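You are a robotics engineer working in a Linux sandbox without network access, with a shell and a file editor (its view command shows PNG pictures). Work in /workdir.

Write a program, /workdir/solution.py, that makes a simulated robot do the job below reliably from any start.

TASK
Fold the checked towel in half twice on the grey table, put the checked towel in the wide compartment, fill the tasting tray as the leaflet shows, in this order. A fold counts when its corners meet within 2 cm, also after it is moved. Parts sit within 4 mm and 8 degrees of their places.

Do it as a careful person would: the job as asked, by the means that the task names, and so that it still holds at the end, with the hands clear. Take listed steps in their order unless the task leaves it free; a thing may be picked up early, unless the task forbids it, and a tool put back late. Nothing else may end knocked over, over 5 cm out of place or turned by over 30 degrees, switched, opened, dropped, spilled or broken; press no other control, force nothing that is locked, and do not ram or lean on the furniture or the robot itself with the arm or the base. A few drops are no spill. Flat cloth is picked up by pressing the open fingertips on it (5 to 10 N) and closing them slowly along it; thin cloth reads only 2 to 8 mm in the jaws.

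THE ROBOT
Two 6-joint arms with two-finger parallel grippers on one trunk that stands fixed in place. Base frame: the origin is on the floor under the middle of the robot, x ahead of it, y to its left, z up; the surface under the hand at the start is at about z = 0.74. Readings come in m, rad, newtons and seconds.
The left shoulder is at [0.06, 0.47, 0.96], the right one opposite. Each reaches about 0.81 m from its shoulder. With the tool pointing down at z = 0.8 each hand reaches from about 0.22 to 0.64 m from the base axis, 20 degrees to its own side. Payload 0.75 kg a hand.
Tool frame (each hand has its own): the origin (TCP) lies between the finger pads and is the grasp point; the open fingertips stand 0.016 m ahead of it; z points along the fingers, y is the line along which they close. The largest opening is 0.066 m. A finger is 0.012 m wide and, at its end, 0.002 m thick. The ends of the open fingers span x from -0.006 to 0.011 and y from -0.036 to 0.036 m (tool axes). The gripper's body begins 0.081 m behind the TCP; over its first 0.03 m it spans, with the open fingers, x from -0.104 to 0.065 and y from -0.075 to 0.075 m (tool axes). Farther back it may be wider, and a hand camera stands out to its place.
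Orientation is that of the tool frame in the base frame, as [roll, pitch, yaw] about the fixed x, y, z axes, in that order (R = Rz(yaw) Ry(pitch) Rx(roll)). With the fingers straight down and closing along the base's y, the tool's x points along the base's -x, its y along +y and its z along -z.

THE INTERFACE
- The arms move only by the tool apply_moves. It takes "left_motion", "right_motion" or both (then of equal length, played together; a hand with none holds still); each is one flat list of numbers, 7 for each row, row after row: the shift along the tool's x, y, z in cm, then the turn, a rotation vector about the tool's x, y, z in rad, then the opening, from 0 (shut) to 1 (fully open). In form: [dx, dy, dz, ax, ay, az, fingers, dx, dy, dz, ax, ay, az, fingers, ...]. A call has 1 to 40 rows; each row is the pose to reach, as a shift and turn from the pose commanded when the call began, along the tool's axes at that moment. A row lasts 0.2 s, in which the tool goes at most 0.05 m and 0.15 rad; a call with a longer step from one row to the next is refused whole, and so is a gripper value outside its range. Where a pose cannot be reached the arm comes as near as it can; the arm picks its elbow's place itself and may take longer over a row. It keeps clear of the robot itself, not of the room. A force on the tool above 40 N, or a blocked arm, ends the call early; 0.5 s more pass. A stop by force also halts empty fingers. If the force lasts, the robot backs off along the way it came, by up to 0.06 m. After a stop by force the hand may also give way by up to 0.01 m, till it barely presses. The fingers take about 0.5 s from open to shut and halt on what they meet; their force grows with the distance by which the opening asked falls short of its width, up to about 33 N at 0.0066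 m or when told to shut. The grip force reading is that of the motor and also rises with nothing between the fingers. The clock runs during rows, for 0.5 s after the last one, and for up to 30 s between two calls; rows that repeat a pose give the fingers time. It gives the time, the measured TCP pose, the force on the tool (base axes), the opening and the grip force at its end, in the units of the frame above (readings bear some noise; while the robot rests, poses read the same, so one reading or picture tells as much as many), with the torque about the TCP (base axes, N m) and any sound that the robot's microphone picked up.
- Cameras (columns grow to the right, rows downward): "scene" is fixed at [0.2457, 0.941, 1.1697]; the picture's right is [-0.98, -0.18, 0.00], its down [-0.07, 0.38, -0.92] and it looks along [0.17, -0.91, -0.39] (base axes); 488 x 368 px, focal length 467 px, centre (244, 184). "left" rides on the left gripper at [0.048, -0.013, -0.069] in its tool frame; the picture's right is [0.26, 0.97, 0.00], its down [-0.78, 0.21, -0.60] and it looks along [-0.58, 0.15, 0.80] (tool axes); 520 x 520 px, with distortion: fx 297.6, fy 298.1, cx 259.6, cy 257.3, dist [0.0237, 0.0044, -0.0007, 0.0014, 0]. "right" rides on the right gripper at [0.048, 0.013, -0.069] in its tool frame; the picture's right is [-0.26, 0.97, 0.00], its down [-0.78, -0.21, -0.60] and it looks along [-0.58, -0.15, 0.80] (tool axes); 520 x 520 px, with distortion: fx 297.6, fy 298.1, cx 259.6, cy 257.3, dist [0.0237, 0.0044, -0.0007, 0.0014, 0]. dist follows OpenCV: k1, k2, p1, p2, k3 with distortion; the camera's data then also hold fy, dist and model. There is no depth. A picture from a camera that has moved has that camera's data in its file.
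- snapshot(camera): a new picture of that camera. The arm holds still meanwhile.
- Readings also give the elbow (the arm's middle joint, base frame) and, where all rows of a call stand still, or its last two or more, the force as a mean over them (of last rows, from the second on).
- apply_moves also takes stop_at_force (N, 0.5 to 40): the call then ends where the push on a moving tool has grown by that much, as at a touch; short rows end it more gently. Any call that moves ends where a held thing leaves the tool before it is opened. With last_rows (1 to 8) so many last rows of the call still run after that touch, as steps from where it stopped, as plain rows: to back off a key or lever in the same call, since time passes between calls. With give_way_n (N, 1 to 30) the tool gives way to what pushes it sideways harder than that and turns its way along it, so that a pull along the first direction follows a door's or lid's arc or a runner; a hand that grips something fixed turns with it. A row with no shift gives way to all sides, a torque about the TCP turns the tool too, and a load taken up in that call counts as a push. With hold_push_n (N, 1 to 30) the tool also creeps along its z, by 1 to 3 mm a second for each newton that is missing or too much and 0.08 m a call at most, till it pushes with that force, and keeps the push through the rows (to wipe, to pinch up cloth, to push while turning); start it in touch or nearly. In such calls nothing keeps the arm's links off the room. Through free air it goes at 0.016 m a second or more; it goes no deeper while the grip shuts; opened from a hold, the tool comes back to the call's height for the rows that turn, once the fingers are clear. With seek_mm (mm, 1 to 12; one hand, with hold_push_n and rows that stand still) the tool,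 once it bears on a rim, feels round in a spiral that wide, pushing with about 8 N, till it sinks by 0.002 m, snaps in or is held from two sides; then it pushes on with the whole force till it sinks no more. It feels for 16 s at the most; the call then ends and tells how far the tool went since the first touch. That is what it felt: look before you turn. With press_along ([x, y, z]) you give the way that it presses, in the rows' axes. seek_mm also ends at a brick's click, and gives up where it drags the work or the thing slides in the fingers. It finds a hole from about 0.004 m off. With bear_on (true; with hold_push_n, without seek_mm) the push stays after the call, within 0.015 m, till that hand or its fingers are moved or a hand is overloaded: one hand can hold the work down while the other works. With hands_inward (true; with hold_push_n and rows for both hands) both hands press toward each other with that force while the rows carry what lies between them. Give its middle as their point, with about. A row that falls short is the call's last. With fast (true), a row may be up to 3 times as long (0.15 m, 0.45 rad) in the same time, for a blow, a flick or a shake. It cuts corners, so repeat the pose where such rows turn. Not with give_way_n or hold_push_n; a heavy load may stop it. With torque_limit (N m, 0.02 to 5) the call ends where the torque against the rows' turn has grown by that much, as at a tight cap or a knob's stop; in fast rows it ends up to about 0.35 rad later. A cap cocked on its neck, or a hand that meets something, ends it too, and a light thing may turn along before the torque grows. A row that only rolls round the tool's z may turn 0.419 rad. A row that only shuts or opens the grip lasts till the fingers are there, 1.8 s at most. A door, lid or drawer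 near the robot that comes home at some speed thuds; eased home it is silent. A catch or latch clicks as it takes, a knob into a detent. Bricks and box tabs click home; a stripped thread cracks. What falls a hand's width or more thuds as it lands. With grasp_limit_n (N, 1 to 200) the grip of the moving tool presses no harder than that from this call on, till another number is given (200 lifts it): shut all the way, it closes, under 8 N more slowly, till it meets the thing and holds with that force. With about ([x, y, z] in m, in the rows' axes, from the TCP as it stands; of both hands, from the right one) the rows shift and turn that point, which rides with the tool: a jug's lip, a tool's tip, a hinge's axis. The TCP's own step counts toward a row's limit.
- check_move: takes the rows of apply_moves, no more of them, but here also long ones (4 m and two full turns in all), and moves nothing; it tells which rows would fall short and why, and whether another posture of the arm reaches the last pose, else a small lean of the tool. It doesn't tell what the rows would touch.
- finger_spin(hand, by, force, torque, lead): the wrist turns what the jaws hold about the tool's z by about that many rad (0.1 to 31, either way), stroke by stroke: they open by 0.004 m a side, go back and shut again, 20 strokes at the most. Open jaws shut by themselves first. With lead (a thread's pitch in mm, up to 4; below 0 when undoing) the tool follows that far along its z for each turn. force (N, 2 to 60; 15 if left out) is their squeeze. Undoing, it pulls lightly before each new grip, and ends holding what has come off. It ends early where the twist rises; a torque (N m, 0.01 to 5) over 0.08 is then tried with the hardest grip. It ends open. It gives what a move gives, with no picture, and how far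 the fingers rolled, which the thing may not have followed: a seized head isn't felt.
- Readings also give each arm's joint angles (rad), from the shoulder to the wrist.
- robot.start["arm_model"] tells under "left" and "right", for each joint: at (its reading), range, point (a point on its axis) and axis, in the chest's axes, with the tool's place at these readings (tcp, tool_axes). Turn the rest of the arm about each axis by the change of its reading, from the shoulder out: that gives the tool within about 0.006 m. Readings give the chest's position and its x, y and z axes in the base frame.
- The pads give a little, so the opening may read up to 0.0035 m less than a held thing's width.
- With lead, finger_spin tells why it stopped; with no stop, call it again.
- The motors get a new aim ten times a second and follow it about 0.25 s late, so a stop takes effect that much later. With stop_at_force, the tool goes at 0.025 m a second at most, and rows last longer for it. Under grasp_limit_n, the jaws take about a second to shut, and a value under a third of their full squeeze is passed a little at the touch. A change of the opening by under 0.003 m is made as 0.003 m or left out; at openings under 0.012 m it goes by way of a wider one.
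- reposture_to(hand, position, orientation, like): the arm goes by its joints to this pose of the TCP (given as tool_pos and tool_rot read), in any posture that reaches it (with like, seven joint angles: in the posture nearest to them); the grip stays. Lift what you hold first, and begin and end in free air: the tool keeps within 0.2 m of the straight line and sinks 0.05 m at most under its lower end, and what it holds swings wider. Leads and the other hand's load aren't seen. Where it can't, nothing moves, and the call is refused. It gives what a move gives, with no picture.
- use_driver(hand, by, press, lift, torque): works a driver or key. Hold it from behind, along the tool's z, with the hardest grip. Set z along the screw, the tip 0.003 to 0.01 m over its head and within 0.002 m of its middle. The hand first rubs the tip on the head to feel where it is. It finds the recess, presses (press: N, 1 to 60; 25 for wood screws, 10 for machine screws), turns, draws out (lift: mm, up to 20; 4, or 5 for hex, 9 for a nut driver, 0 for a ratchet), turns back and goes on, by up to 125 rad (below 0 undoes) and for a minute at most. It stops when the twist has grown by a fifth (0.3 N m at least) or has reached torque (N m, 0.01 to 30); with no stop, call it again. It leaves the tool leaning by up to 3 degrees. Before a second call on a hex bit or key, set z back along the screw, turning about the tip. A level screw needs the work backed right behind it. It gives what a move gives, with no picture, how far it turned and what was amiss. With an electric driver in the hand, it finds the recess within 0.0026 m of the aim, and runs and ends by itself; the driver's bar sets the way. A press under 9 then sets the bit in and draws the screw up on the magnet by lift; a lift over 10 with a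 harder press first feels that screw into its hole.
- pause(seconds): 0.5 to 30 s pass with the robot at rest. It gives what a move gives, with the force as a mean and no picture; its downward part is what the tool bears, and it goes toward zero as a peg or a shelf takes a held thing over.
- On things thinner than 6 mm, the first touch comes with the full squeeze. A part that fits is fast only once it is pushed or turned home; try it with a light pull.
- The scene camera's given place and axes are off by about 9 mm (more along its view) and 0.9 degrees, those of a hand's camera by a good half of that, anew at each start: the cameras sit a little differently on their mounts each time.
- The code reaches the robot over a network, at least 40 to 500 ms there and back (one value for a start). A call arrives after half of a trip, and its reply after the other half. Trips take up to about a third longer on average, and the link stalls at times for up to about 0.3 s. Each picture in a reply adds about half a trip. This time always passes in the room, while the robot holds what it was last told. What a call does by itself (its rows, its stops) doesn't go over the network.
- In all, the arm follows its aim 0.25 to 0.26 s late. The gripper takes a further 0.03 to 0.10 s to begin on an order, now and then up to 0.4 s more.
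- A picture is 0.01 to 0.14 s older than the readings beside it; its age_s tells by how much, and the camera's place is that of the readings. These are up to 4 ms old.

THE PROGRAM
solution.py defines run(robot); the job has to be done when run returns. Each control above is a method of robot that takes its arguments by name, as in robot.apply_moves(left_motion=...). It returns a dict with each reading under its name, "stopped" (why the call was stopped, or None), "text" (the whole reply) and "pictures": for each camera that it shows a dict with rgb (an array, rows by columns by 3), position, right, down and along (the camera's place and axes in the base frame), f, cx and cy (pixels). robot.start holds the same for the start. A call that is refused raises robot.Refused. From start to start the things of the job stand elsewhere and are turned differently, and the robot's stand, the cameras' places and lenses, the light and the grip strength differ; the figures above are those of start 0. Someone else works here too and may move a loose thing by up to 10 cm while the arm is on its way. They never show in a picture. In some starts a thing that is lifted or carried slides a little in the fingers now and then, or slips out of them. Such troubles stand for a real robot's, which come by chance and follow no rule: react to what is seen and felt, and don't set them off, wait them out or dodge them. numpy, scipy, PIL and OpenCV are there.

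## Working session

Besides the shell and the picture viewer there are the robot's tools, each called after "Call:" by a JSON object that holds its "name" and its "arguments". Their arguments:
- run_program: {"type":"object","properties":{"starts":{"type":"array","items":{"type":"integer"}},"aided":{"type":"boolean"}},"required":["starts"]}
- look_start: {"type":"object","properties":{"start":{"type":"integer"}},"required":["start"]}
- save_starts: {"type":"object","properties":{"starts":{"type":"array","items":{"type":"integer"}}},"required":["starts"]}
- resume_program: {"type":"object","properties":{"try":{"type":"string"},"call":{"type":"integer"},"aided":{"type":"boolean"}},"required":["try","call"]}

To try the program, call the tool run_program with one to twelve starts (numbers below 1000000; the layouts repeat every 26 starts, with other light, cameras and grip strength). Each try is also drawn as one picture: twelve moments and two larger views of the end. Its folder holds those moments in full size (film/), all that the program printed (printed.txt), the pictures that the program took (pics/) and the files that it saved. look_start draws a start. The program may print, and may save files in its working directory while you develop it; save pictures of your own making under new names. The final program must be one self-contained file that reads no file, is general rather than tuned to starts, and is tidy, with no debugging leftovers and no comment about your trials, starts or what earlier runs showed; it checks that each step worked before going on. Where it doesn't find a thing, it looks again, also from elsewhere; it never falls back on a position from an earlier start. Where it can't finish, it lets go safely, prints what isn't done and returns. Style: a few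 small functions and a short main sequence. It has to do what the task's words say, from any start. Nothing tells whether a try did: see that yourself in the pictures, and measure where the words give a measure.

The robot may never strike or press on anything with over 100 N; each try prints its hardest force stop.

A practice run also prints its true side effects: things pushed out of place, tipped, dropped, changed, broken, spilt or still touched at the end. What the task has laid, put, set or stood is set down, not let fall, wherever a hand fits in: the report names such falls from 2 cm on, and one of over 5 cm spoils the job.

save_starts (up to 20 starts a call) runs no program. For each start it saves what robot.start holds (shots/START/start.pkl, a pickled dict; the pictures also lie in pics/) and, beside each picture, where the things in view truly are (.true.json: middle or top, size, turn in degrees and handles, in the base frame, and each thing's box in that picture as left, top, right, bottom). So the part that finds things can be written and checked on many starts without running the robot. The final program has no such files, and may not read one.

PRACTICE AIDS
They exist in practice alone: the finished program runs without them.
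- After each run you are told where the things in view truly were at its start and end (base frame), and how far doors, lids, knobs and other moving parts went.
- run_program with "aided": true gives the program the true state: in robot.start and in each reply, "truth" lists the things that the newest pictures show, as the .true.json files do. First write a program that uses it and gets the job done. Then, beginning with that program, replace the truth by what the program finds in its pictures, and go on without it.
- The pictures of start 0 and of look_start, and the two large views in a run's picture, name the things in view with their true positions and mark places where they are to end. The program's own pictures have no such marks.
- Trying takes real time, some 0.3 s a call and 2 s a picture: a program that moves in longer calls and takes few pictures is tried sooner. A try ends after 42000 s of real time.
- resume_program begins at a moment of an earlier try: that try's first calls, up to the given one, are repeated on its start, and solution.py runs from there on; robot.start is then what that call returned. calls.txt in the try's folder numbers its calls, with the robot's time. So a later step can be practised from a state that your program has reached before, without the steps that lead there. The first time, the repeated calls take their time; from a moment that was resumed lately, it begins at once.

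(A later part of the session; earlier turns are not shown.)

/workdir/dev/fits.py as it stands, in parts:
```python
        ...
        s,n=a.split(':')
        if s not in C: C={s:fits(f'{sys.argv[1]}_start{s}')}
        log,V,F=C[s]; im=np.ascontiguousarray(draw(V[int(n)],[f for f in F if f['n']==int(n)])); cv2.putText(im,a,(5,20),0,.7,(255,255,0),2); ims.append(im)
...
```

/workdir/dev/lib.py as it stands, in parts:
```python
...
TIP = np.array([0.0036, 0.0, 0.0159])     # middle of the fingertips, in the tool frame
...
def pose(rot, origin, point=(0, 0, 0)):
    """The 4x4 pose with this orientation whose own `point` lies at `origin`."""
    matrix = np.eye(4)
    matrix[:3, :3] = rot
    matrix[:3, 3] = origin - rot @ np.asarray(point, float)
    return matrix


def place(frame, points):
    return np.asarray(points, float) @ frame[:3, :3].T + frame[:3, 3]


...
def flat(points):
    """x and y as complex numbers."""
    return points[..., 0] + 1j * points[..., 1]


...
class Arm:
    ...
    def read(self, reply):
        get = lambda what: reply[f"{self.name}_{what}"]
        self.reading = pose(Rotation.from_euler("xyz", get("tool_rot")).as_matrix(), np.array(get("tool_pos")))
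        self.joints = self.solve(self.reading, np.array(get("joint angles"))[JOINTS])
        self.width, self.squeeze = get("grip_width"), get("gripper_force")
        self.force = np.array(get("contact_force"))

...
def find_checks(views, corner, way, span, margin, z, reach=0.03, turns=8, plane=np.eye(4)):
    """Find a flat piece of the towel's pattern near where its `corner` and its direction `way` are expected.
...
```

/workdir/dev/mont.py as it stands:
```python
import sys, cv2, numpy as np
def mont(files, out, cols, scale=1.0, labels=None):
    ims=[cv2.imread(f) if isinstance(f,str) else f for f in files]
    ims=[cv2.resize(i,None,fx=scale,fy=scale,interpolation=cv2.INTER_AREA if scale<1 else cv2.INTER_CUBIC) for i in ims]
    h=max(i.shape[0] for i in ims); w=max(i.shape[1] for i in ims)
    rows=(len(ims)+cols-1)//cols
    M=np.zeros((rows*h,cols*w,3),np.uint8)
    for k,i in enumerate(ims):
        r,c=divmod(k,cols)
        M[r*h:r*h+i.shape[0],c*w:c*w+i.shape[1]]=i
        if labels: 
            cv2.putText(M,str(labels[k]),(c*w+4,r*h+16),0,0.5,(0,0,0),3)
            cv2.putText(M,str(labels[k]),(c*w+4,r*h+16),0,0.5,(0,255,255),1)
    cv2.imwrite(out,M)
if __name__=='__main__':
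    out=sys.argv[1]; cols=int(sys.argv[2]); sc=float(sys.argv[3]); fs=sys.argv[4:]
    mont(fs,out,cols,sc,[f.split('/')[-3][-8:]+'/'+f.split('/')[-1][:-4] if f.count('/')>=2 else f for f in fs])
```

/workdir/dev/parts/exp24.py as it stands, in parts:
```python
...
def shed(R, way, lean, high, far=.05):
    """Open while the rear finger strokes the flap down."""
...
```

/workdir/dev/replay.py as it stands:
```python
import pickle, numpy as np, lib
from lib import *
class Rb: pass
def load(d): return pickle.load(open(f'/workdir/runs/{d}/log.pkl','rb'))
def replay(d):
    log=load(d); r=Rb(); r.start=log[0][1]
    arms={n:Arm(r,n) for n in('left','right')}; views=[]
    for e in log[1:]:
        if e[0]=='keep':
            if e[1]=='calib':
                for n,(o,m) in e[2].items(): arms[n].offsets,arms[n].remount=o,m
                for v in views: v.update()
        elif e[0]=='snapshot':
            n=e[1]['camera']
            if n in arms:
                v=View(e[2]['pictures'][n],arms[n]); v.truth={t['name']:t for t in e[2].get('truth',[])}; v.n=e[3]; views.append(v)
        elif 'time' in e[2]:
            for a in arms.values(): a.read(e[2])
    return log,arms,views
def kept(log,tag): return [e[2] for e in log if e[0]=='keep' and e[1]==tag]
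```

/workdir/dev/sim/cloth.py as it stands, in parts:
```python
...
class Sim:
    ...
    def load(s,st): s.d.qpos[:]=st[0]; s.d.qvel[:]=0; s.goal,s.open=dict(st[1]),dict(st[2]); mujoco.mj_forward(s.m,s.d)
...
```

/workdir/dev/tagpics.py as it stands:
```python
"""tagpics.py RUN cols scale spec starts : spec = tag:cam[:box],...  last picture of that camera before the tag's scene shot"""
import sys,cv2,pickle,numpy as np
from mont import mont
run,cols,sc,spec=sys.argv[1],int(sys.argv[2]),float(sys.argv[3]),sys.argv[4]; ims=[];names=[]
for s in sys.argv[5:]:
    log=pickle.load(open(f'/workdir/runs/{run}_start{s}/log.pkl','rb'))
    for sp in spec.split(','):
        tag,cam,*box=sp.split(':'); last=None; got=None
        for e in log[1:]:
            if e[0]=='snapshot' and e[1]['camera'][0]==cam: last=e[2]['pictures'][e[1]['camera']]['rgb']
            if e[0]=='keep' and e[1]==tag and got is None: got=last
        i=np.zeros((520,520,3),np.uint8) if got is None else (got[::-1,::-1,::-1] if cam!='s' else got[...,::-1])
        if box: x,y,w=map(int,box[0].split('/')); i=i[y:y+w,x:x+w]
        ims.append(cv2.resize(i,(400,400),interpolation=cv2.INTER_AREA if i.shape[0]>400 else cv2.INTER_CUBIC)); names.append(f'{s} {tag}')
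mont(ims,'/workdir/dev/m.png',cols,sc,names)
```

View /workdir/dev/m.png

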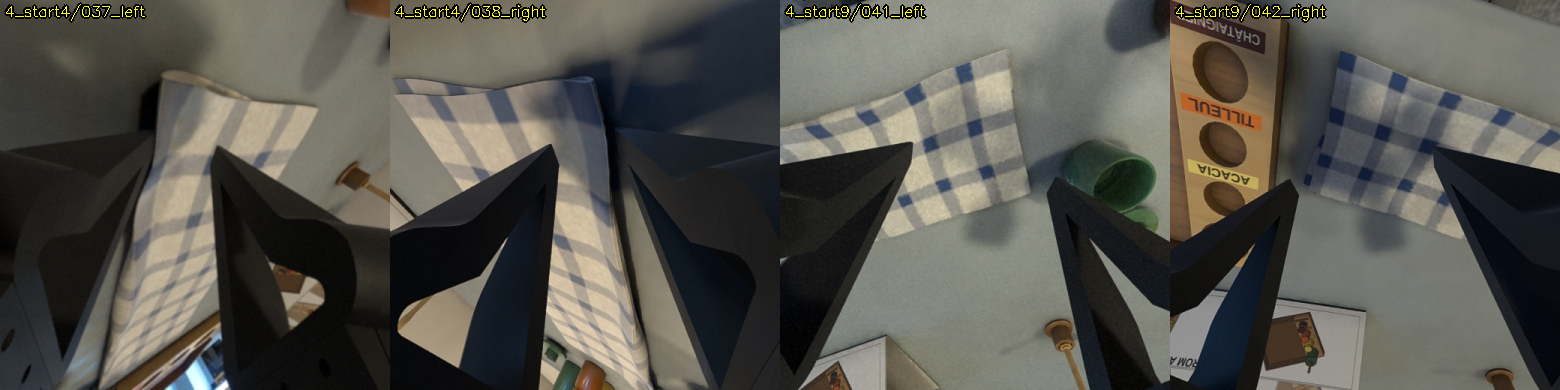

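```bash
cd /workdir/dev; python3 - <<'EOF'
import pickle
for s in [0,1,2,4,7,8,10,11,12,16,3,9]:
    log=pickle.load(open(f'/workdir/runs/024_start{s}/log.pkl','rb'))
    tag=None
    for e in log[1:]:
        if e[0]=='keep': tag=e[1]
        elif e[0]=='apply_moves' and e[2]['stopped']: print(s,tag,e[3],e[2]['stopped'][:110])
EOF
python3 tagpics.py 024 6 0.66 top:l:150/80/260,down:l:150/160/260,shed:r,fold2:r,liftA:r,end:r 0 7 12 16
```

```text
3 gauge 25 stopped in row 11 (right hand): the held thing left the tool; the commanded pose is now the measured one
9 gauge 24 stopped in row 12 (right hand): the held thing left the tool; the commanded pose is now the measured one
```

View /workdir/dev/m.png

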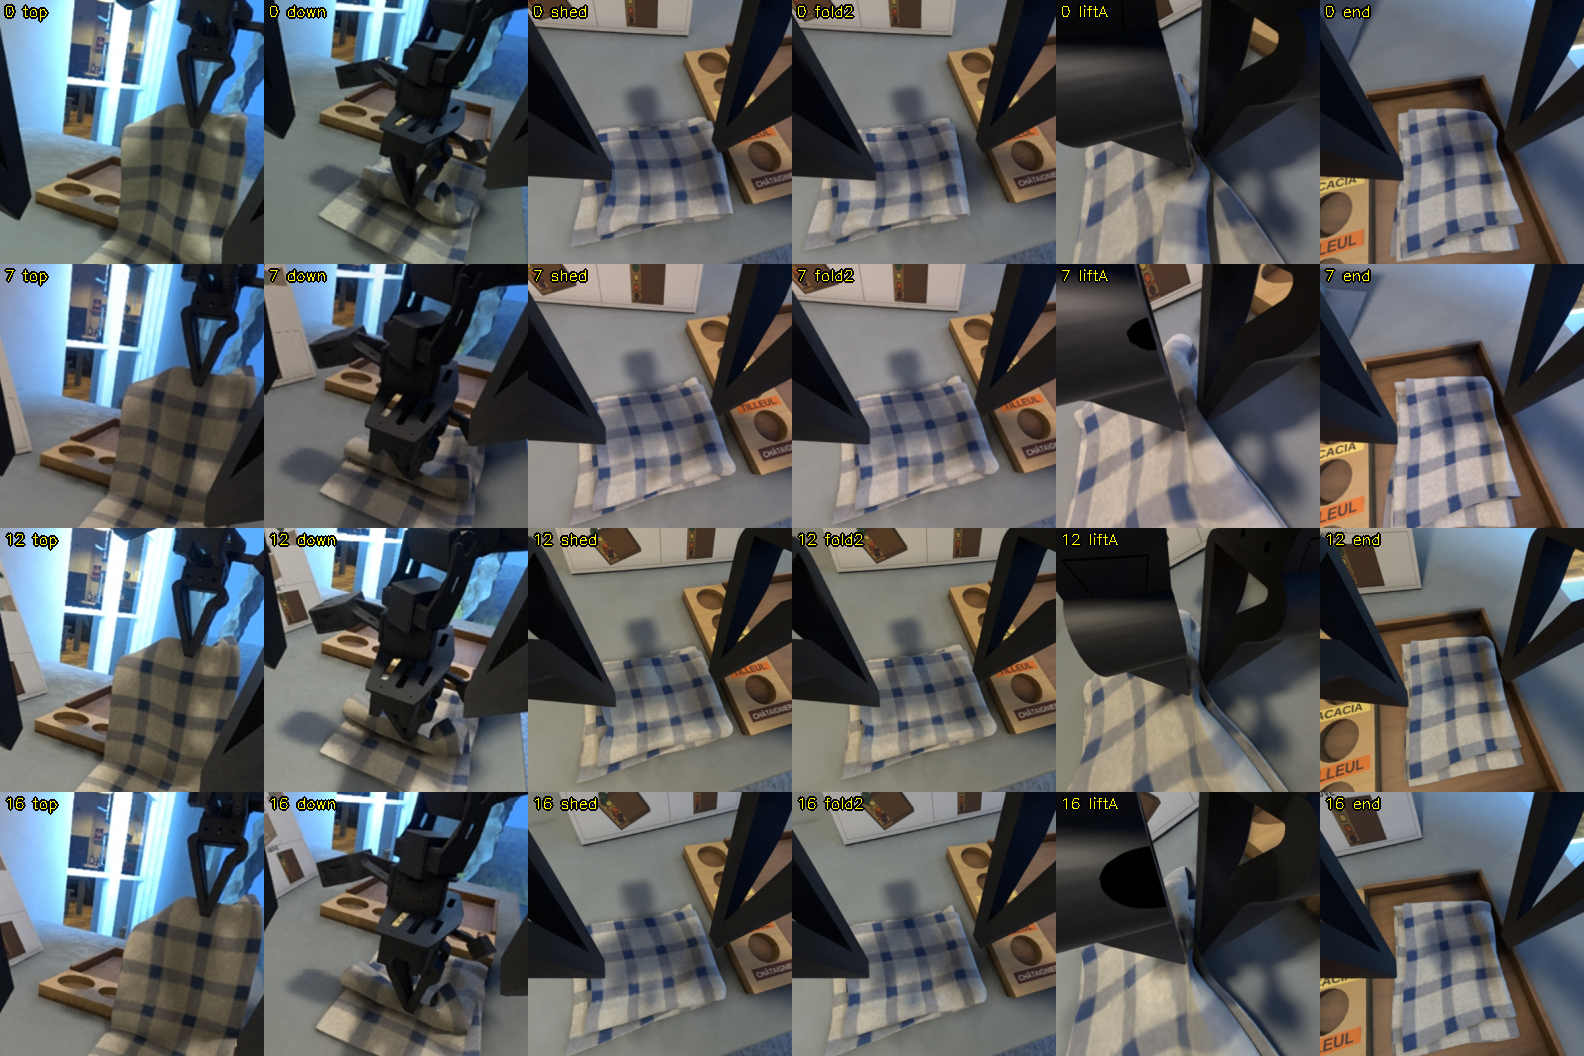

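```bash
cd /workdir/dev; python3 - <<'EOF'
import pickle, numpy as np
for s in [4,11,9]:
    log=pickle.load(open(f'/workdir/runs/024_start{s}/log.pkl','rb'))
    tag=None
    for k,e in enumerate(log[1:]):
        if e[0]=='keep' and e[1]=='fold1':
            for f in log[k-3:k+4]:
                if f[0]=='apply_moves': print(s,f[3],len(f[1].get('left_motion',[]))//7,f[2]['left_tool_pos'],f[2]['right_tool_pos'],f[2]['text'][:150].replace('\n',' '))
import collections
c=collections.Counter()
for s in [0,1,2,4,7,8,10,11,12,16,3,9]:
    log=pickle.load(open(f'/workdir/runs/024_start{s}/log.pkl','rb'))
    tag=None
    for e in log[1:]:
        if e[0]=='keep': tag=e[1]
        elif e[0]=='apply_moves':
            t=e[2]['text'].split('\n')[0]
            if not t.startswith('Done') or len(t)>40: c[(tag,t[:90])]+=1
for k,v in list(c.items())[:30]: print(k,v)
EOF
```

```text
4 25 6 [0.3129, 0.2131, 0.7709] [0.2924, -0.1313, 0.7627] time: 53.9 left_tool_pos: [0.3129, 0.2131, 0.7709] left_tool_rot: [2.48, -0.005, 1.66] left_contact_force: [9.6, -2.1, 6.3] left_moment: [-0.01, 1.05,
4 26 3 [0.3127, 0.2133, 0.771] [0.2909, -0.1327, 0.7614] time: 55.4 left_tool_pos: [0.3127, 0.2133, 0.771] left_tool_rot: [2.477, -0.005, 1.662] left_contact_force: [8.8, -2.4, 5.5] left_mean force: [9.22, -
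4 27 7 [0.3135, 0.2145, 0.773] [0.2909, -0.1328, 0.7613] time: 56.3 left_tool_pos: [0.3135, 0.2145, 0.773] left_tool_rot: [2.451, -0.007, 1.667] left_contact_force: [13.1, -3.5, 6.8] left_moment: [-0.06, 1.3
4 29 14 [0.3136, 0.2144, 0.7735] [0.291, -0.1331, 0.7616] time: 58.0 left_tool_pos: [0.3136, 0.2144, 0.7735] left_tool_rot: [2.443, -0.005, 1.667] left_contact_force: [14.6, -2.0, 8.5] left_moment: [0.01, 1.4
11 26 7 [0.2947, 0.2076, 0.763] [0.2932, -0.137, 0.7614] time: 51.9 left_tool_pos: [0.2947, 0.2076, 0.763] left_tool_rot: [2.566, -0.01, 1.587] left_contact_force: [0.9, -1.3, 2.4] left_moment: [-0.17, 0.2, 
11 27 3 [0.2952, 0.2087, 0.7627] [0.2934, -0.1375, 0.7611] time: 53.6 left_tool_pos: [0.2952, 0.2087, 0.7627] left_tool_rot: [2.559, -0.012, 1.59] left_contact_force: [0.3, -1.2, 2.1] left_mean force: [0.81, -
11 28 7 [0.295, 0.209, 0.7626] [0.2934, -0.1375, 0.7611] time: 54.5 left_tool_pos: [0.295, 0.209, 0.7626] left_tool_rot: [2.559, -0.012, 1.59] left_contact_force: [1.8, -1.8, 3.0] left_moment: [0.1, -0.01, 0
11 30 14 [0.2949, 0.2091, 0.7624] [0.2943, -0.1375, 0.7616] time: 55.6 left_tool_pos: [0.2949, 0.2091, 0.7624] left_tool_rot: [2.559, -0.012, 1.592] left_contact_force: [0.2, -1.8, 3.2] left_moment: [0.07, 0.05
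9 27 7 [0.3296, 0.1919, 0.7695] [0.3375, -0.141, 0.7689] time: 62.3 left_tool_pos: [0.3296, 0.1919, 0.7695] left_tool_rot: [2.321, -0.009, 1.492] left_contact_force: [0.9, -2.4, 3.3] left_moment: [-0.07, 0.3
9 28 3 [0.3291, 0.1927, 0.7688] [0.3376, -0.1427, 0.768] time: 64.4 left_tool_pos: [0.3291, 0.1927, 0.7688] left_tool_rot: [2.318, -0.018, 1.491] left_contact_force: [-0.1, -1.1, 0.6] left_mean force: [0.55,
9 29 5 [0.3254, 0.1956, 0.8136] [0.3315, -0.1467, 0.8102] time: 66.4 left_tool_pos: [0.3254, 0.1956, 0.8136] left_tool_rot: [2.332, -0.037, 1.494] left_contact_force: [2.4, -5.5, -6.1] left_moment: [-0.09, 0.
9 31 13 [0.3797, 0.1897, 0.8958] [0.3783, -0.1194, 0.899] time: 70.7 left_tool_pos: [0.3797, 0.1897, 0.8958] left_tool_rot: [3.098, -0.183, 2.559] left_contact_force: [-7.9, 7.3, -0.9] left_moment: [-0.14, -0
(None, 'time: 1.4') 3
(None, 'time: 3.8') 2
(None, 'time: 7.0') 1
(None, 'time: 10.4') 1
(None, 'time: 12.9') 1
(None, 'time: 15.9') 1
('gauge', 'time: 25.2') 1
('gauge', 'time: 26.4') 1
('gauge', 'time: 28.3') 3
('gauge', 'time: 30.1') 1
('gauge', 'time: 39.0') 1
('gauge', 'time: 47.9') 1
('gauge', 'time: 49.3') 1
('gauge', 'time: 51.3') 1
('gauge', 'time: 53.0') 1
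('fold1', 'time: 55.9') 1
('fold1', 'time: 59.8') 1
('fold1', 'time: 60.8') 1
('fold1', 'time: 62.6') 1
('fold1', 'time: 64.4') 1
('fold1', 'time: 68.3') 1
('fold1', 'time: 73.3') 2
('tip', 'time: 75.0') 1
('tip', 'time: 79.7') 1
('down', 'time: 82.7') 1
('down', 'time: 83.9') 1
('down', 'time: 85.7') 2
('shed', 'time: 89.6') 1
('shed', 'time: 91.0') 1
('shed', 'time: 93.5') 1
```

```bash
cd /workdir/dev; python3 - <<'EOF'
import pickle, numpy as np
for s in [4,11]:
    log=pickle.load(open(f'/workdir/runs/024_start{s}/log.pkl','rb'))
    for f in log[1:]:
        if f[0]=='apply_moves' and f[3] in (25,27,28,29): 
            print(s,f[3],[l for l in f[2]['text'].split('\n') if not l.startswith(('left_','right_','chest','time'))], f[2]['left_joint angles'],f[2]['right_joint angles'],f[2]['left_elbow'])
import collections,re
c=collections.Counter()
for s in [0,1,2,4,7,8,10,11,12,16,3,9]:
    log=pickle.load(open(f'/workdir/runs/024_start{s}/log.pkl','rb'))
    tag=None
    for e in log[1:]:
        if e[0]=='keep': tag=e[1]
        elif e[0]=='apply_moves':
            for l in e[2]['text'].split('\n'):
                if not l.startswith(('left_','right_','chest','time')): c[(tag,re.sub(r'[-\d.]+','#',l)[:150])]+=1
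for k,v in list(c.items())[:30]: print(k,v)
EOF
```

```text
4 25 ["right hand out of reach, approached as far as the arm can: row 2 (row 2: the arm would meet the robot's body; short by 0.008 m and 0.087 rad)", "left joints allow a turn about the tool's z of: [0.349, -2.094]", "right joints allow a turn about the tool's z of: [0.0, 0.0]"] [1.119, 0.445, 0.0, 2.3, -1.384, 0.627, 0.894] [1.192, 0.527, 0.0, 2.046, -0.965, 0.586, 0.485] [0.1399, 0.3061, 1.205]
4 27 ["left hand out of reach, approached as far as the arm can: row 1 (row 1: the arm would meet the robot's body; short by 0.006 m and 0.035 rad)", "right hand out of reach, approached as far as the arm can: row 1 (row 1: the arm would meet the robot's body; short by 0.01 m and 0.087 rad)", "left joints allow a turn about the tool's z of: [0.0, -2.094]", "right joints allow a turn about the tool's z of: [0.0, 0.0]"] [1.131, 0.449, 0.0, 2.304, -1.41, 0.656, 0.932] [1.192, 0.527, 0.0, 2.047, -0.949, 0.588, 0.471] [0.138, 0.3039, 1.204]
4 29 ["left hand out of reach, approached as far as the arm can: row 1 (row 1: the arm would meet the robot's body; short by 0.027 m and 0.052 rad)", "right hand out of reach, approached as far as the arm can: row 1 (row 1: the arm would meet the robot's body; short by 0.026 m and 0.105 rad)", "left joints allow a turn about the tool's z of: [0.0, 0.0]", "right joints allow a turn about the tool's z of: [0.0, 0.0]"] [1.133, 0.449, 0.0, 2.306, -1.419, 0.661, 0.942] [1.194, 0.529, 0.0, 2.047, -0.956, 0.592, 0.476] [0.138, 0.3039, 1.204]
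11 25 ["left joints allow a turn about the tool's z of: [0.698, -2.793]", "right joints allow a turn about the tool's z of: [2.793, -0.873]"] [1.005, 0.398, 0.0, 2.244, -0.909, 0.452, 0.269] [1.11, 0.51, 0.0, 2.004, -0.721, 0.567, 0.141] [0.1521, 0.3251, 1.2131]
11 27 ["left joints allow a turn about the tool's z of: [0.0, 0.0]", "right joints allow a turn about the tool's z of: [0.0, 0.0]"] [1.131, 0.435, 0.0, 2.32, -1.346, 0.548, 0.815] [1.203, 0.532, 0.0, 2.066, -1.04, 0.606, 0.518] [0.137, 0.3069, 1.207]
11 28 ["left hand out of reach, approached as far as the arm can: row 1 (row 1: the arm would meet the robot's body; short by 0.012 m and 0.105 rad)", "right hand out of reach, approached as far as the arm can: row 1 (row 1: the arm would meet the robot's body; short by 0.011 m and 0.122 rad)", "left joints allow a turn about the tool's z of: [0.0, 0.0]", "right joints allow a turn about the tool's z of: [0.0, 0.0]"] [1.131, 0.435, 0.0, 2.321, -1.346, 0.548, 0.815] [1.203, 0.532, 0.0, 2.066, -1.04, 0.606, 0.518] [0.137, 0.3069, 1.207]
(None, "left joints allow a turn about the tool's z of: [#, #]") 72
(None, "right joints allow a turn about the tool's z of: [#, #]") 72
('gauge', "left joints allow a turn about the tool's z of: [#, #]") 117
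('gauge', "right joints allow a turn about the tool's z of: [#, #]") 117
('fold1', "left joints allow a turn about the tool's z of: [#, #]") 24
('fold1', "right joints allow a turn about the tool's z of: [#, #]") 86
('tip', "left joints allow a turn about the tool's z of: [#, #]") 12
('tip', "right joints allow a turn about the tool's z of: [#, #]") 12
('down', "right joints allow a turn about the tool's z of: [#, #]") 36
('shed', "right joints allow a turn about the tool's z of: [#, #]") 60
('fold2', "left joints allow a turn about the tool's z of: [#, #]") 12
('fold2', "right joints allow a turn about the tool's z of: [#, #]") 72
('twisted', "right joints allow a turn about the tool's z of: [#, #]") 78
('liftA', "right joints allow a turn about the tool's z of: [#, #]") 24
('laidA', "left joints allow a turn about the tool's z of: [#, #]") 14
('laidA', "right joints allow a turn about the tool's z of: [#, #]") 20
('liftB', "right joints allow a turn about the tool's z of: [#, #]") 24
('twisted', "left joints allow a turn about the tool's z of: [#, #]") 40
('laidB', "right joints allow a turn about the tool's z of: [#, #]") 21
('liftC', "right joints allow a turn about the tool's z of: [#, #]") 24
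('laidC', "left joints allow a turn about the tool's z of: [#, #]") 14
('laidC', "right joints allow a turn about the tool's z of: [#, #]") 19
('liftD', "right joints allow a turn about the tool's z of: [#, #]") 24
('gauge', "right hand out of reach, approached as far as the arm can: row # (row #: the arm would meet the robot's body; short by # m and # rad)") 4
('gauge', "left hand out of reach, approached as far as the arm can: row # (row #: the arm would meet the robot's body; short by # m and # rad)") 2
('fold1', "left hand out of reach, approached as far as the arm can: row # (row #: the arm would meet the robot's body; short by # m and # rad)") 2
('fold1', "right hand out of reach, approached as far as the arm can: row # (row #: the arm would meet the robot's body; short by # m and # rad)") 2
('laidD', "right joints allow a turn about the tool's z of: [#, #]") 19
('laidB', "left joints allow a turn about the tool's z of: [#, #]") 7
('laidD', "left joints allow a turn about the tool's z of: [#, #]") 6
```

```bash
cd /workdir/dev
python3 - <<'EOF'
import pickle, numpy as np, cv2
from mont import mont
ims=[];names=[]
for s in [2,3,10,8,9,0]:
    log=pickle.load(open(f'/workdir/runs/024_start{s}/log.pkl','rb'))
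    k=[i for i,e in enumerate(log) if e[0]=='keep' and e[1]=='fold1'][0]
    sn=[e for e in log[k:] if e[0]=='snapshot'][:2]
    for e in sn: ims.append(e[2]['pictures'][e[1]['camera']]['rgb'][::-1,::-1,::-1][100:].copy()); names.append(f'{s} {e[1]["camera"]}')
mont(ims,'/workdir/dev/m.png',4,.75,names)
EOF
grep -h "^top" ../runs/024_start{0,1,7,8,11,12,16,9,3,2}/out.txt; for s in 0 1 7 8 11 12 16 9 3 2 10; do echo $s $(grep -m1 pinch ../runs/024_start$s/out.txt); done
```

```text
top 73.3 top 0.931 open 0.29 gaps | [[394, -219, 894], [399, -225, 896], [422, -4, 742], [420, -11, 741]]
top 81.2 top 0.932 open 0.31 gaps | [[382, -233, 894], [393, -235, 891], [422, 16, 742], [417, 9, 741]]
top 78.9 top 0.937 open 0.31 gaps | [[385, -234, 900], [396, -235, 902], [424, 13, 742], [420, 5, 741]]
top 76.6 top 0.938 open 0.3 gaps | [[393, -229, 891], [403, -227, 893], [416, 16, 741], [426, 2, 741]]
top 77.0 top 0.938 open 0.29 gaps | [[411, -223, 896], [417, -223, 901], [432, 15, 742], [434, 8, 741]]
top 72.2 top 0.939 open 0.3 gaps | [[387, -234, 895], [397, -233, 897], [418, 9, 742], [416, 3, 741]]
top 78.1 top 0.935 open 0.31 gaps | [[363, -236, 888], [374, -235, 886], [414, 16, 743], [408, 10, 741]]
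top 91.3 top 0.932 open 0.32 gaps | [[425, -203, 844], [400, -233, 872], [456, 14, 742], [455, 7, 741]]
top 88.9 top 0.931 open 0.32 gaps | [[438, -216, 904], [461, -224, 901], [476, 19, 741], [468, 1, 741]]
top 79.8 top 0.934 open 0.32 gaps | [[325, -244, 862], [364, -242, 880], [415, 14, 742], [409, 14, 741]]
0 pinch [([3, -1, 3], 12, -0.1), ([0, 0, 3], 11, -0.4)] -> [(0.0023, [4, -1, 3], 12), (0.0023, [2, 1, 3], 10)]
1 pinch [([3, -2, 3], 10, 0.0), ([0, 1, 3], 10, -0.7)] -> [(0.0041, [6, -3, 3], 10), (0.0023, [3, 1, 3], 8)]
7 pinch [([-1, -1, -1], 8, 0.5), ([4, 5, 0], 11, -0.0)] -> [(0.0024, [-1, -1, -1], 4), (0.0021, [5, 8, 0], 8)]
8 pinch [([1, -1, 2], 11, 0.2), ([1, -1, 1], 10, -0.4)] -> [(0.0046, [3, -1, 2], 10), (0.0024, [2, -1, 1], 11)]
11 pinch [([2, 0, 1], 10, 0.2), ([4, 2, 2], 10, -0.2)] -> [(0.0022, [3, 0, 1], 11), (0.0022, [6, 2, 2], 10)]
12 pinch [([1, 1, 3], 11, 0.6), ([3, 4, 1], 10, -0.1)] -> [(0.0025, [4, -1, 3], 10), (0.0021, [4, 6, 0], 9)]
16 pinch [([1, -1, 3], 12, -0.1), ([2, 0, 1], 11, -0.2)] -> [(0.0021, [2, -1, 3], 10), (0.0024, [2, 1, 1], 10)]
9 pinch [([4, -1, 1], 10, -0.0), ([2, 4, 2], 11, -0.3)] -> [(0.002, [6, -2, 2], 0), (0.002, [5, 6, 2], 1)]
3 pinch [([1, 0, 0], 10, 0.9), ([1, 0, 2], 10, -0.2)] -> [(0.002, [3, -2, 0], 0), (0.0022, [2, 1, 2], 0)]
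2 pinch [([2, -1, 0], 10, 0.1), ([1, 0, 1], 11, -0.2)] -> [(0.0021, [1, -2, 0], 9), (0.0027, [4, 0, 1], 10)]
10 pinch [([1, 0, 3], 10, 0.5), ([1, -2, 3], 12, -0.3)] -> [(0.0021, [3, 0, 2], 9), (0.0024, [4, -2, 3], 9)]
```

View /workdir/dev/m.png

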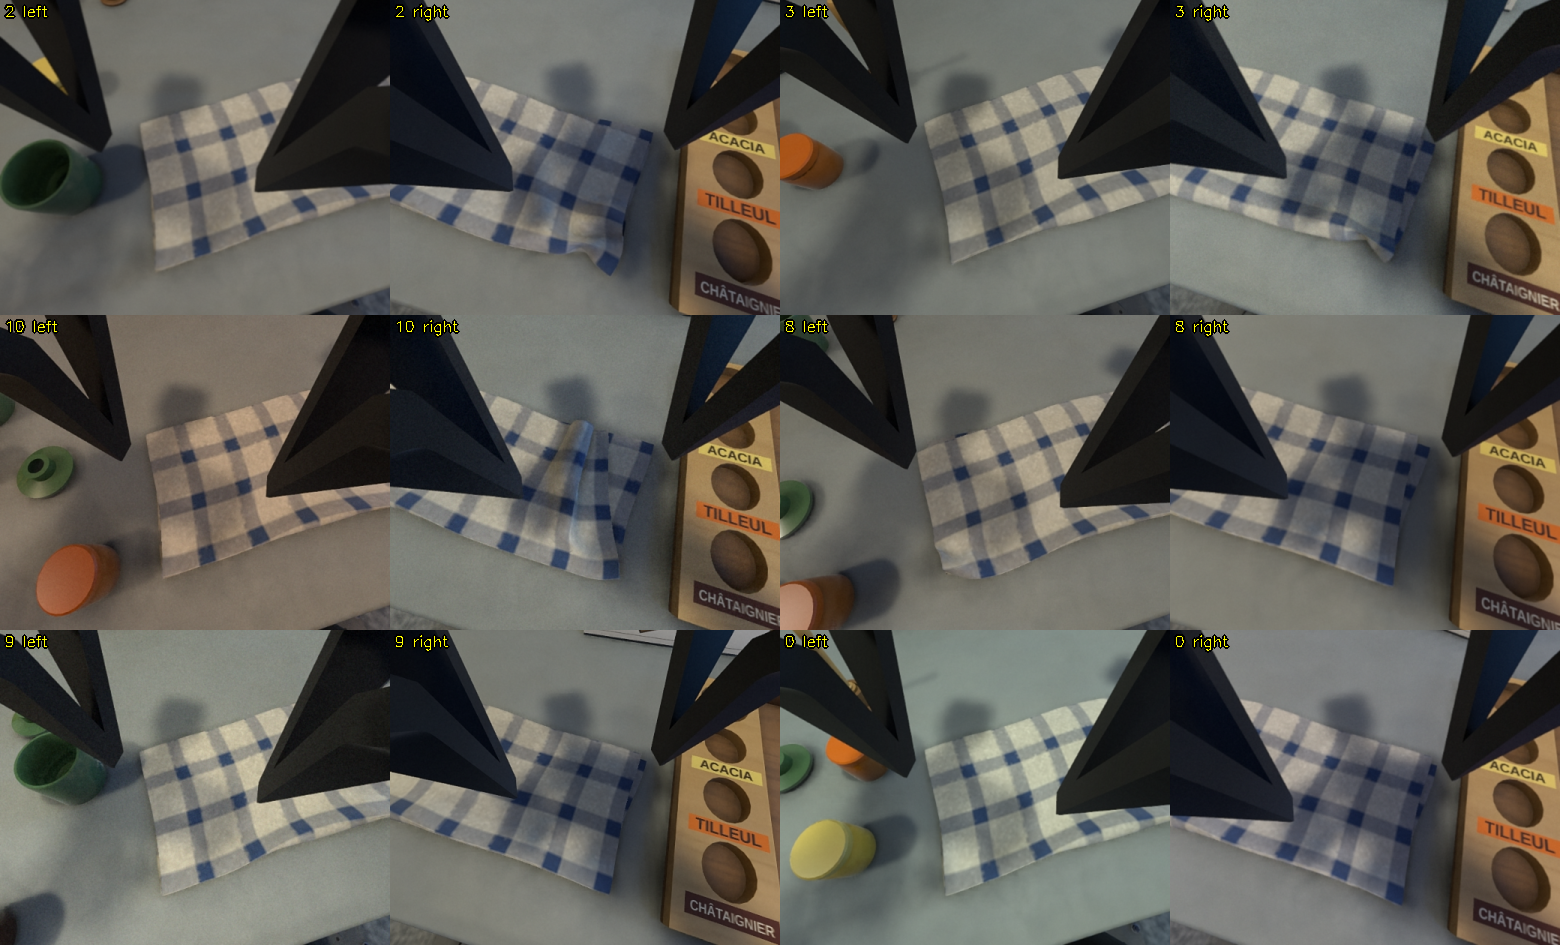

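```bash
cd /workdir/dev; for r in 016 017 018 019 020; do for d in ../runs/${r}_start*; do [ -f $d/out.txt ] || continue; s=${d##*start}; echo "$r $(head -1 $d/out.txt | cut -c1-48) | $(grep -m1 ' pinch' $d/out.txt | sed 's/ pinch//; s/, /,/g') | $(python3 rep2.py $r $s | grep -o 'fold1 R[^;]*' | head -1)"; done; done; grep -n "fold1(" parts/exp1[3-6].py
```

```text
016 0 ((0, 0.006), 0.8, (0.036, 0.004, 0.8, 0.055, 0 |  [([2,-1,3],9,0.3),([0,2,2],10,-0.1)] -> [(0.0023,[5,-1,3],0),(0.0023,[3,3,2],2)] | fold1 R -26,-5 L 6,-5
016 1 ((0, 0.006), 0.87, (0.036, 0.004, 0.8, 0.055,  |  [([2,0,3],9,0.4),([1,1,3],10,-0.5)] -> [(0.0041,[3,-2,2],8),(0.0022,[4,2,3],10)] | fold1 R -17,-4 L 6,-5
016 10 ((0, 0.006), 0.8, (0.043, 0.0055, 0.85, 0.04, |  [([4,-2,1],10,0.0),([4,4,1],10,-0.1)] -> [(0.0022,[5,-4,1],9),(0.0085,[6,5,1],7)] | fold1 R -8,1 L 1,-1
016 11 ((0, 0.006), 0.87, (0.03, 0.0055, 0.7, 0.055, |  [([2,-1,1],11,0.2),([2,1,3],10,0.1)] -> [(0.0019,[3,-1,1],1),(0.0019,[1,1,3],1)] | fold1 R 11,8 L 7,5
016 12 ((0, 0.006), 0.8, (0.036, 0.003, 0.8, 0.04, 2 |  [([1,1,2],11,0.1),([1,1,1],9,-0.4)] -> [(0.0018,[2,1,3],0),(0.0087,[2,3,1],1)] | fold1 R -11,0 L 7,-3
016 16 ((0, 0.006), 0.87, (0.043, 0.004, 0.85, 0.07, |  [([1,-2,2],12,0.1),([5,3,1],11,0.3)] -> [(0.0027,[2,-4,2],12),(0.0021,[7,6,1],8)] | fold1 R 10,23 L -11,15
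016 2 ((0, 0.006), 0.8, (0.043, 0.004, 0.85, 0.055,  |  [([2,-2,0],9,0.4),([1,-1,2],11,-0.4)] -> [(0.0019,[5,-3,0],7),(0.0096,[4,-1,2],10)] | fold1 R -11,-2 L 1,-1
016 3 ((0, 0.006), 0.8, (0.036, 0.004, 0.8, 0.055, 1 |  [([2,-2,2],10,0.1),([2,2,4],11,-0.0)] -> [(0.0022,[5,-3,2],8),(0.0086,[3,2,4],11)] | fold1 R -7,0 L 8,-3
016 4 ((0, 0.006), 0.87, (0.03, 0.004, 0.7, 0.055, 2 |  [([4,-2,2],10,0.1),([2,1,1],11,-0.2)] -> [(0.002,[7,-3,2],0),(0.0092,[2,2,2],1)] | fold1 R -9,0 L 3,-1
016 7 ((0, 0.006), 0.8, (0.036, 0.0055, 0.8, 0.07, 2 |  [([1,-1,0],10,0.3),([1,2,1],11,-0.2)] -> [(0.0021,[2,-1,0],7),(0.0096,[1,2,1],9)] | fold1 R -6,1 L 5,1
016 8 ((0, 0.006), 0.87, (0.05, 0.004, 0.95, 0.055,  |  [([1,0,2],10,0.5),([1,1,1],11,-0.1)] -> [(0.0022,[3,-2,2],1),(0.0022,[1,4,4],3)] | fold1 R -3,6 L -11,5
016 9 ((0, 0.006), 0.87, (0.024, 0.004, 0.65, 0.055, |  [([3,-1,2],10,0.3),([3,2,3],11,0.1)] -> [(0.0027,[6,-2,2],7),(0.0085,[3,3,3],10)] | fold1 R -1,11 L -11,7
017 0 ((0.05, 0.004, 0.95, 0.055, 15, 0), ('H', 0.05 |  [([2,-2,3],10,0.4),([1,2,2],9,-0.5)] -> [(0.0021,[3,-1,3],10),(0.0021,[2,3,3],6)] | fold1 R 11,7 L 3,6
017 1 ((0.056, 0.004, 1, 0.055, 15, 0), ('O', 0.052, |  [([1,-1,2],10,0.7),([1,2,3],10,-0.3)] -> [(0.002,[4,-1,3],0),(0.002,[3,3,3],1)] | fold1 R 12,6 L 6,7
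017 10 ((0.05, 0.003, 0.95, 0.055, 0, 0), ('O', 0.05 |  [([4,-2,2],10,0.3),([5,5,0],11,0.2)] -> [(0.0021,[6,-2,2],9),(0.0087,[5,7,0],10)] | fold1 R -11,1 L 0,-1
017 11 ((0.056, 0.003, 1, 0.055, 15, 0), ('H', 0.052 |  [([3,-2,1],10,0.1),([2,3,3],12,0.1)] -> [(0.0019,[4,-2,2],1),(0.0019,[2,4,3],0)] | fold1 R 10,8 L 4,6
017 12 ((0.053, 0.002, 1, 0.062, 15, 0), ('O', 0.05, |  [([1,-1,2],11,0.4),([3,3,0],11,-0.3)] -> [(0.0023,[2,-1,3],1),(0.0023,[4,5,0],2)] | fold1 R 10,7 L 6,7
017 16 ((0.053, 0.005, 1, 0.062, 0, 0), ('H', 0.056, |  [([0,0,2],11,0.7),([3,1,0],13,0.1)] -> [(0.0021,[4,-1,2],1),(0.0087,[3,4,1],1)] | fold1 R -11,0 L 1,0
017 2 ((0.05, 0.003, 0.95, 0.07, 15, 0), ('S', 0.03, |  [([1,-1,0],11,0.2),([1,1,2],11,-0.4)] -> [(0.0019,[2,-2,0],0),(0.0021,[4,2,2],1)] | fold1 R 12,7 L 0,10
017 3 ((0.053, 0.004, 1, 0.062, 15, 1), ('S', 0.03,  |  [([0,1,3],10,0.6),([1,2,2],10,-0.2)] -> [(0.0022,[1,0,2],9),(0.0022,[2,3,2],10)] | fold1 R 11,6 L 6,8
017 4 ((0.056, 0.003, 1, 0.07, 0, 0), ('H', 0.056, 0 |  [([2,-2,3],12,0.1),([0,0,3],10,-0.6)] -> [(0.002,[2,-3,4],0),(0.002,[2,1,3],0)] | fold1 R 12,7 L 3,11
017 7 ((0.05, 0.004, 0.95, 0.07, 0, 1), ('P', 0.052, |  [([0,1,-1],10,0.5),([0,1,0],11,-0.6)] -> [(0.0021,[1,1,-1],5),(0.0021,[1,1,0],9)] | fold1 R 14,8 L 3,7
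017 8 ((0.056, 0.004, 1, 0.07, 15, 1), ('S', 0.036,  |  [([1,-1,2],10,0.6),([0,1,1],10,-0.3)] -> [(0.0022,[3,-2,2],8),(0.0019,[1,2,1],9)] | fold1 R 11,8 L 4,3
017 9 ((0.053, 0.004, 1, 0.062, 0, 0), ('P', 0.056,  |  [([1,0,1],10,0.4),([2,2,2],12,-0.3)] -> [(0.002,[3,0,1],9),(0.0088,[4,2,2],12)] | fold1 R -2,1 L 9,1
018  |  | 
019 0 (1, (0.053, 0.003, 1, 0.078, 15, 1), (0.036, 0 |  [([0,-1,4],8,0.4),([1,1,3],9,-0.6)] -> [(0.0021,[1,0,4],2),(0.0021,[4,4,3],2)] | fold1 R 8,6 L 5,7
019 1 (1, (0.053, 0.0045, 1, 0.078, 0, 1), (0.03, 0. |  [([1,-1,3],10,0.3),([4,3,3],10,-0.4)] -> [(0.002,[4,0,3],10),(0.0022,[7,5,3],8)] | fold1 R 10,6 L 6,7
019 10 (1, (0.053, 0.003, 1, 0.098, 15, 1), (0.03, 0 |  [([3,-2,2],9,0.5),([4,4,3],9,-0.0)] -> [(0.0022,[5,-2,2],8),(0.0024,[5,6,3],8)] | fold1 R 35,15 L 4,18
019 11 (0, (0.053, 0.0045, 1, 0.098, 0, 0), (0.036,  |  [([0,-1,1],11,0.8),([1,1,2],8,-0.2)] -> [(0.0022,[3,-1,1],8),(0.0019,[2,1,2],7)] | fold1 R 13,8 L 1,10
019 12 (1, (0.056, 0.006, 1, 0.098, 0, 1), (0.03, 0. |  [([3,0,2],10,0.2),([1,0,0],10,-0.4)] -> [(0.0023,[4,0,2],10),(0.0023,[2,1,0],9)] | fold1 R 10,5 L 10,7
019 16 (1, (0.05, 0.004, 0.95, 0.083, 15, 1), (0.042 |  [([4,-2,2],12,-0.3),([4,4,3],11,0.3)] -> [(0.0021,[5,-4,2],10),(0.0021,[3,7,3],9)] | fold1 R 8,9 L 0,11
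019 2 (1, (0.053, 0.006, 1, 0.078, 0, 1), (0.042, 0. |  [([3,-2,0],10,0.6),([1,0,2],10,-0.2)] -> [(0.0022,[5,-4,0],7),(0.0021,[2,1,2],8)] | fold1 R 11,7 L 6,8
019 3 (1, (0.05, 0.005, 0.95, 0.083, 0, 1), (0.036,  |  [([2,-3,2],11,0.1),([2,2,2],12,-0.3)] -> [(0.002,[4,-4,2],-1),(0.002,[2,3,2],1)] | fold1 R 12,8 L 4,7
019 4 (0, (0.053, 0.003, 1, 0.088, 0, 1), (0.036, 0. |  [([2,-1,3],10,0.0),([3,2,2],10,-0.3)] -> [(0.002,[5,-1,3],1),(0.0021,[7,4,2],0)] | fold1 R 10,8 L 1,6
019 7 (1, (0.053, 0.0045, 1, 0.088, 15, 1), (0.025,  |  [([0,1,-1],10,0.4),([1,2,1],12,-0.4)] -> [(0.0045,[1,1,0],4),(0.0021,[1,3,1],11)] | fold1 R 9,6 L 5,8
019 8 (1, (0.053, 0.006, 1, 0.088, 15, 0), (0.036, 0 |  [([3,-1,2],11,0.2),([1,1,0],11,-0.4)] -> [(0.0022,[5,-2,2],0),(0.0019,[2,2,1],0)] | fold1 R 10,7 L 5,5
019 9 (0, (0.05, 0.004, 0.95, 0.073, 0, 1), (0.03, 0 |  [([3,-1,3],9,0.3),([1,0,3],11,-0.5)] -> [(0.0024,[6,-2,3],9),(0.0024,[3,0,3],10)] | fold1 R 11,7 L 5,9
020 0 ('ABC', 0.086, (0.026, 0.006, 0.75, 22)) 18:38 |  [([2,0,3],11,0.1),([4,4,4],9,0.0)] -> [(0.0023,[3,0,2],9),(0.0023,[4,5,4],7)] | fold1 R 7,6 L 1,10
020 1 ('BCD', 0.086, (0.031, 0.005, 0.8, 22)) 18:38: |  [([5,-4,1],12,-0.1),([4,2,2],10,-0.3)] -> [(0.0023,[5,-6,2],10),(0.0022,[5,4,2],10)] | fold1 R 13,17 L -8,12
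020 10 ('FDB', 0.091, (0.026, 0.006, 0.75, 22)) 18:3 |  [([1,-2,4],10,0.5),([3,2,2],10,-0.3)] -> [(0.004,[4,-2,4],9),(0.0021,[6,3,2],8)] | fold1 R 13,7 L 6,7
020 11 ('AEC', 0.091, (0.031, 0.005, 0.8, 22)) 18:38 |  [([1,-1,1],10,0.5),([2,1,2],11,-0.2)] -> [(0.0019,[2,-1,1],8),(0.0026,[2,1,2],10)] | fold1 R 10,6 L 10,8
020 12 ('BFD', 0.091, (0.026, 0.0075, 0.75, 28)) 18: |  [([2,-1,2],12,-0.1),([1,1,0],8,-0.6)] -> [(0.0023,[3,-1,2],8),(0.0023,[2,1,0],8)] | fold1 R 12,10 L -1,7
020 16 ('CAE', 0.091, (0.031, 0.007, 0.8, 15)) 18:38 |  [([3,-2,3],9,-0.3),([2,0,1],11,-0.1)] -> [(0.0024,[4,-4,3],9),(0.0021,[3,3,1],9)] | fold1 R 10,7 L 0,11
020 2 ('CDE', 0.086, (0.026, 0.0075, 0.75, 28)) 18:3 |  | 
020 3 ('DBF', 0.091, (0.026, 0.005, 0.75, 15)) 18:38 |  [([3,-2,2],10,0.3),([1,1,3],12,-0.3)] -> [(0.0022,[5,-3,2],7),(0.0023,[2,2,3],11)] | fold1 R 10,6 L 9,6
020 4 ('DEF', 0.086, (0.031, 0.007, 0.8, 15)) 18:38: |  [([3,-1,2],10,0.3),([1,1,2],10,-0.4)] -> [(0.002,[6,-3,2],0),(0.002,[3,2,2],0)] | fold1 R 17,8 L 2,11
020 7 ('EFA', 0.086, (0.026, 0.005, 0.75, 15)) 18:38 |  [([2,0,0],8,0.4),([1,1,1],10,-0.4)] -> [(0.0039,[2,-1,-1],6),(0.0021,[1,2,1],8)] | fold1 R 11,8 L 2,11
020 8 ('FAB', 0.086, (0.021, 0.006, 0.7, 22)) 18:38: |  [([2,-2,2],10,0.5),([0,0,1],8,-0.3)] -> [(0.0024,[4,-3,2],10),(0.0022,[0,0,1],7)] | fold1 R 9,7 L 3,7
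020 9 ('ECA', 0.091, (0.021, 0.006, 0.7, 22)) 18:38: |  [([1,0,1],10,0.6),([1,1,1],9,-0.3)] -> [(0.0024,[3,0,1],10),(0.002,[2,2,1],11)] | fold1 R 12,6 L 5,6
parts/exp13.py:59:        gauge, x0, y, tray = fold1(robot, arms, 'B', v[0], v[1])
parts/exp14.py:80:        gauge, x0, y, tray = fold1(robot, arms, 'B', (0, .003), .8)
parts/exp15.py:77:        gauge, x0, y, tray = fold1(robot, arms, 'B', (-.002, -.001), .8)
parts/exp16.py:76:        gauge, x0, y, tray = fold1(robot, arms, 'B', (0, .0015), .8)
```

```bash
cd /workdir/dev; cat > lat3.py <<'EOF'
from replay import *
import sys
UPRIGHT = np.array([[1, 0, 0], [0, 0, -1], [0, 1, 0.]])
mm=lambda z: '(%.0f,%.0f)'%(1000*z.real,1000*z.imag)
for s in sys.argv[2:]:
    log,arms,views=replay(f'{sys.argv[1]}_start{s}')
    g=kept(log,'gauge')[0]; f1,top,down,shed=[flat(kept(log,t)[0]) for t in('fold1','top','down','shed')]
    tip=place(kept(log,'tip')[0],TIP); k=[i for i,e in enumerate(log) if e[0]=='keep' and e[1]=='top'][0]
    n=[e[3] for e in log[:k] if e[0]=='snapshot' and e[1]['camera']=='left'][-1]; view=[v for v in views if v.n==n][0]; inset=.086
    r = find_checks([view], inset+.04j, 1, (-inset+.04-.045j, -inset-.04-.10j), -.043-.007j, 0, .024, 6, pose(UPRIGHT, tip))
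    o=open(f'/workdir/runs/{sys.argv[1]}_start{s}/out.txt').read().split('\n')
    pick=lambda w,i=0:[l for l in o if l.startswith(w)][i].replace(w,'')
    print(s,'R',mm(f1[1]-f1[0]),'seeR',pick('  see right'),'pinch',pick(' pinch',1),'\n    hang',mm(r[0]),'%.0f %.1f'%(np.degrees(np.angle(r[1])),r[2]),'seeL',pick('  see left'),'at',pick('  at'),'top c0,c1-tip',mm(top[0]+g-flat(tip)),mm(top[1]+g-flat(tip)),'=> c0',mm(shed[0]-shed[2]),'c1',mm(shed[1]-shed[2]),'c2 moved',mm(shed[2]-top[2]))
EOF
python3 lat3.py 024 0 1 7 8 11 12 16 9 3
```

```text
0 R (8,7) seeR  (-3+1j) -3 1.45 pinch  [([0, 0, 1], 9, 0.8)] -> [(0.0039, [2, 0, 4], 9)] 
    hang (88,43) -2 1.4 seeL  (3-4j) -7 1.43 at  (-0+0j) (337-64j) 0 top c0,c1-tip (61,-32) (66,-38) => c0 (-10,-15) c1 (0,-3) c2 moved (0,0)
1 R (11,7) seeR  (-3+1j) -2 1.47 pinch  [([2, 0, 2], 8, 0.4)] -> [(0.0052, [4, 0, 4], 7)] 
    hang (86,32) 0 1.7 seeL  (1-1j) -1 1.43 at  (3+0j) (346-37j) 0 top c0,c1-tip (43,-45) (54,-47) => c0 (-4,-10) c1 (9,-8) c2 moved (-2,5)
7 R (8,7) seeR  (1+3j) 0 1.43 pinch  [([0, 0, 0], 9, 0.4)] -> [(0.0054, [0, -2, 1], 8)] 
    hang (84,36) 0 1.6 seeL  (1-4j) -1 1.41 at  (2+1j) (347-44j) 10 top c0,c1-tip (43,-49) (54,-50) => c0 (-2,-15) c1 (5,-12) c2 moved (-2,3)
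8 R (11,16) seeR  (-0-1j) 0 1.31 pinch  [([3, 1, -1], 9, 0.7)] -> [(0.0046, [8, -2, 1], 7)] 
    hang (84,34) 0 1.0 seeL  (4-0j) -1 1.33 at  -0j (340-38j) 10 top c0,c1-tip (48,-42) (58,-40) => c0 (-4,-8) c1 (7,-8) c2 moved (0,1)
11 R (5,8) seeR  (1+5j) 0 0.29 pinch  [([2, 1, 0], 8, 0.8)] -> [(0.0051, [7, -1, 2], 9)] 
    hang (82,34) 0 1.6 seeL  (1+1j) -1 1.41 at  (1-1j) (353-37j) 10 top c0,c1-tip (55,-39) (61,-39) => c0 (-5,-8) c1 (0,-4) c2 moved (0,0)
12 R (7,6) seeR  (-2+0j) -2 1.41 pinch  [([0, -1, 0], 7, 0.9)] -> [(0.0044, [4, -4, 2], 8)] 
    hang (88,34) 0 1.7 seeL  (3-2j) 0 1.42 at  -0j (341-48j) 10 top c0,c1-tip (47,-49) (57,-48) => c0 (2,-17) c1 (10,-18) c2 moved (0,0)
16 R (5,7) seeR  (-1-1j) -2 1.43 pinch  [([0, -1, 0], 9, 0.7)] -> [(0.0045, [2, -4, 2], 11)] 
    hang (85,32) -1 0.8 seeL  (3-6j) 0 1.44 at  (3+1j) (340-45j) 0 top c0,c1-tip (25,-49) (36,-48) => c0 (8,-17) c1 (12,-17) c2 moved (-4,8)
9 R (7,8) seeR  (-1+0j) -2 1.36 pinch  [([2, 3, 1], 8, 0.1)] -> [(0.0044, [4, -1, 3], 7)] 
    hang (89,25) -6 0.8 seeL  (3-6j) -5 1.45 at  (1-0j) (376-39j) 0 top c0,c1-tip (35,-17) (10,-47) => c0 (-24,-27) c1 (-6,-4) c2 moved (3,0)
3 R (27,16) seeR  (-1+1j) -2 1.31 pinch  [([0, 0, 1], 9, 0.7)] -> [(0.0047, [2, -6, 2], 10)] 
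    hang (86,32) 0 1.7 seeL  (3-1j) 0 1.39 at  (1-3j) (400-35j) 0 top c0,c1-tip (44,-31) (67,-39) => c0 (-19,2) c1 (6,2) c2 moved (-4,5)
```

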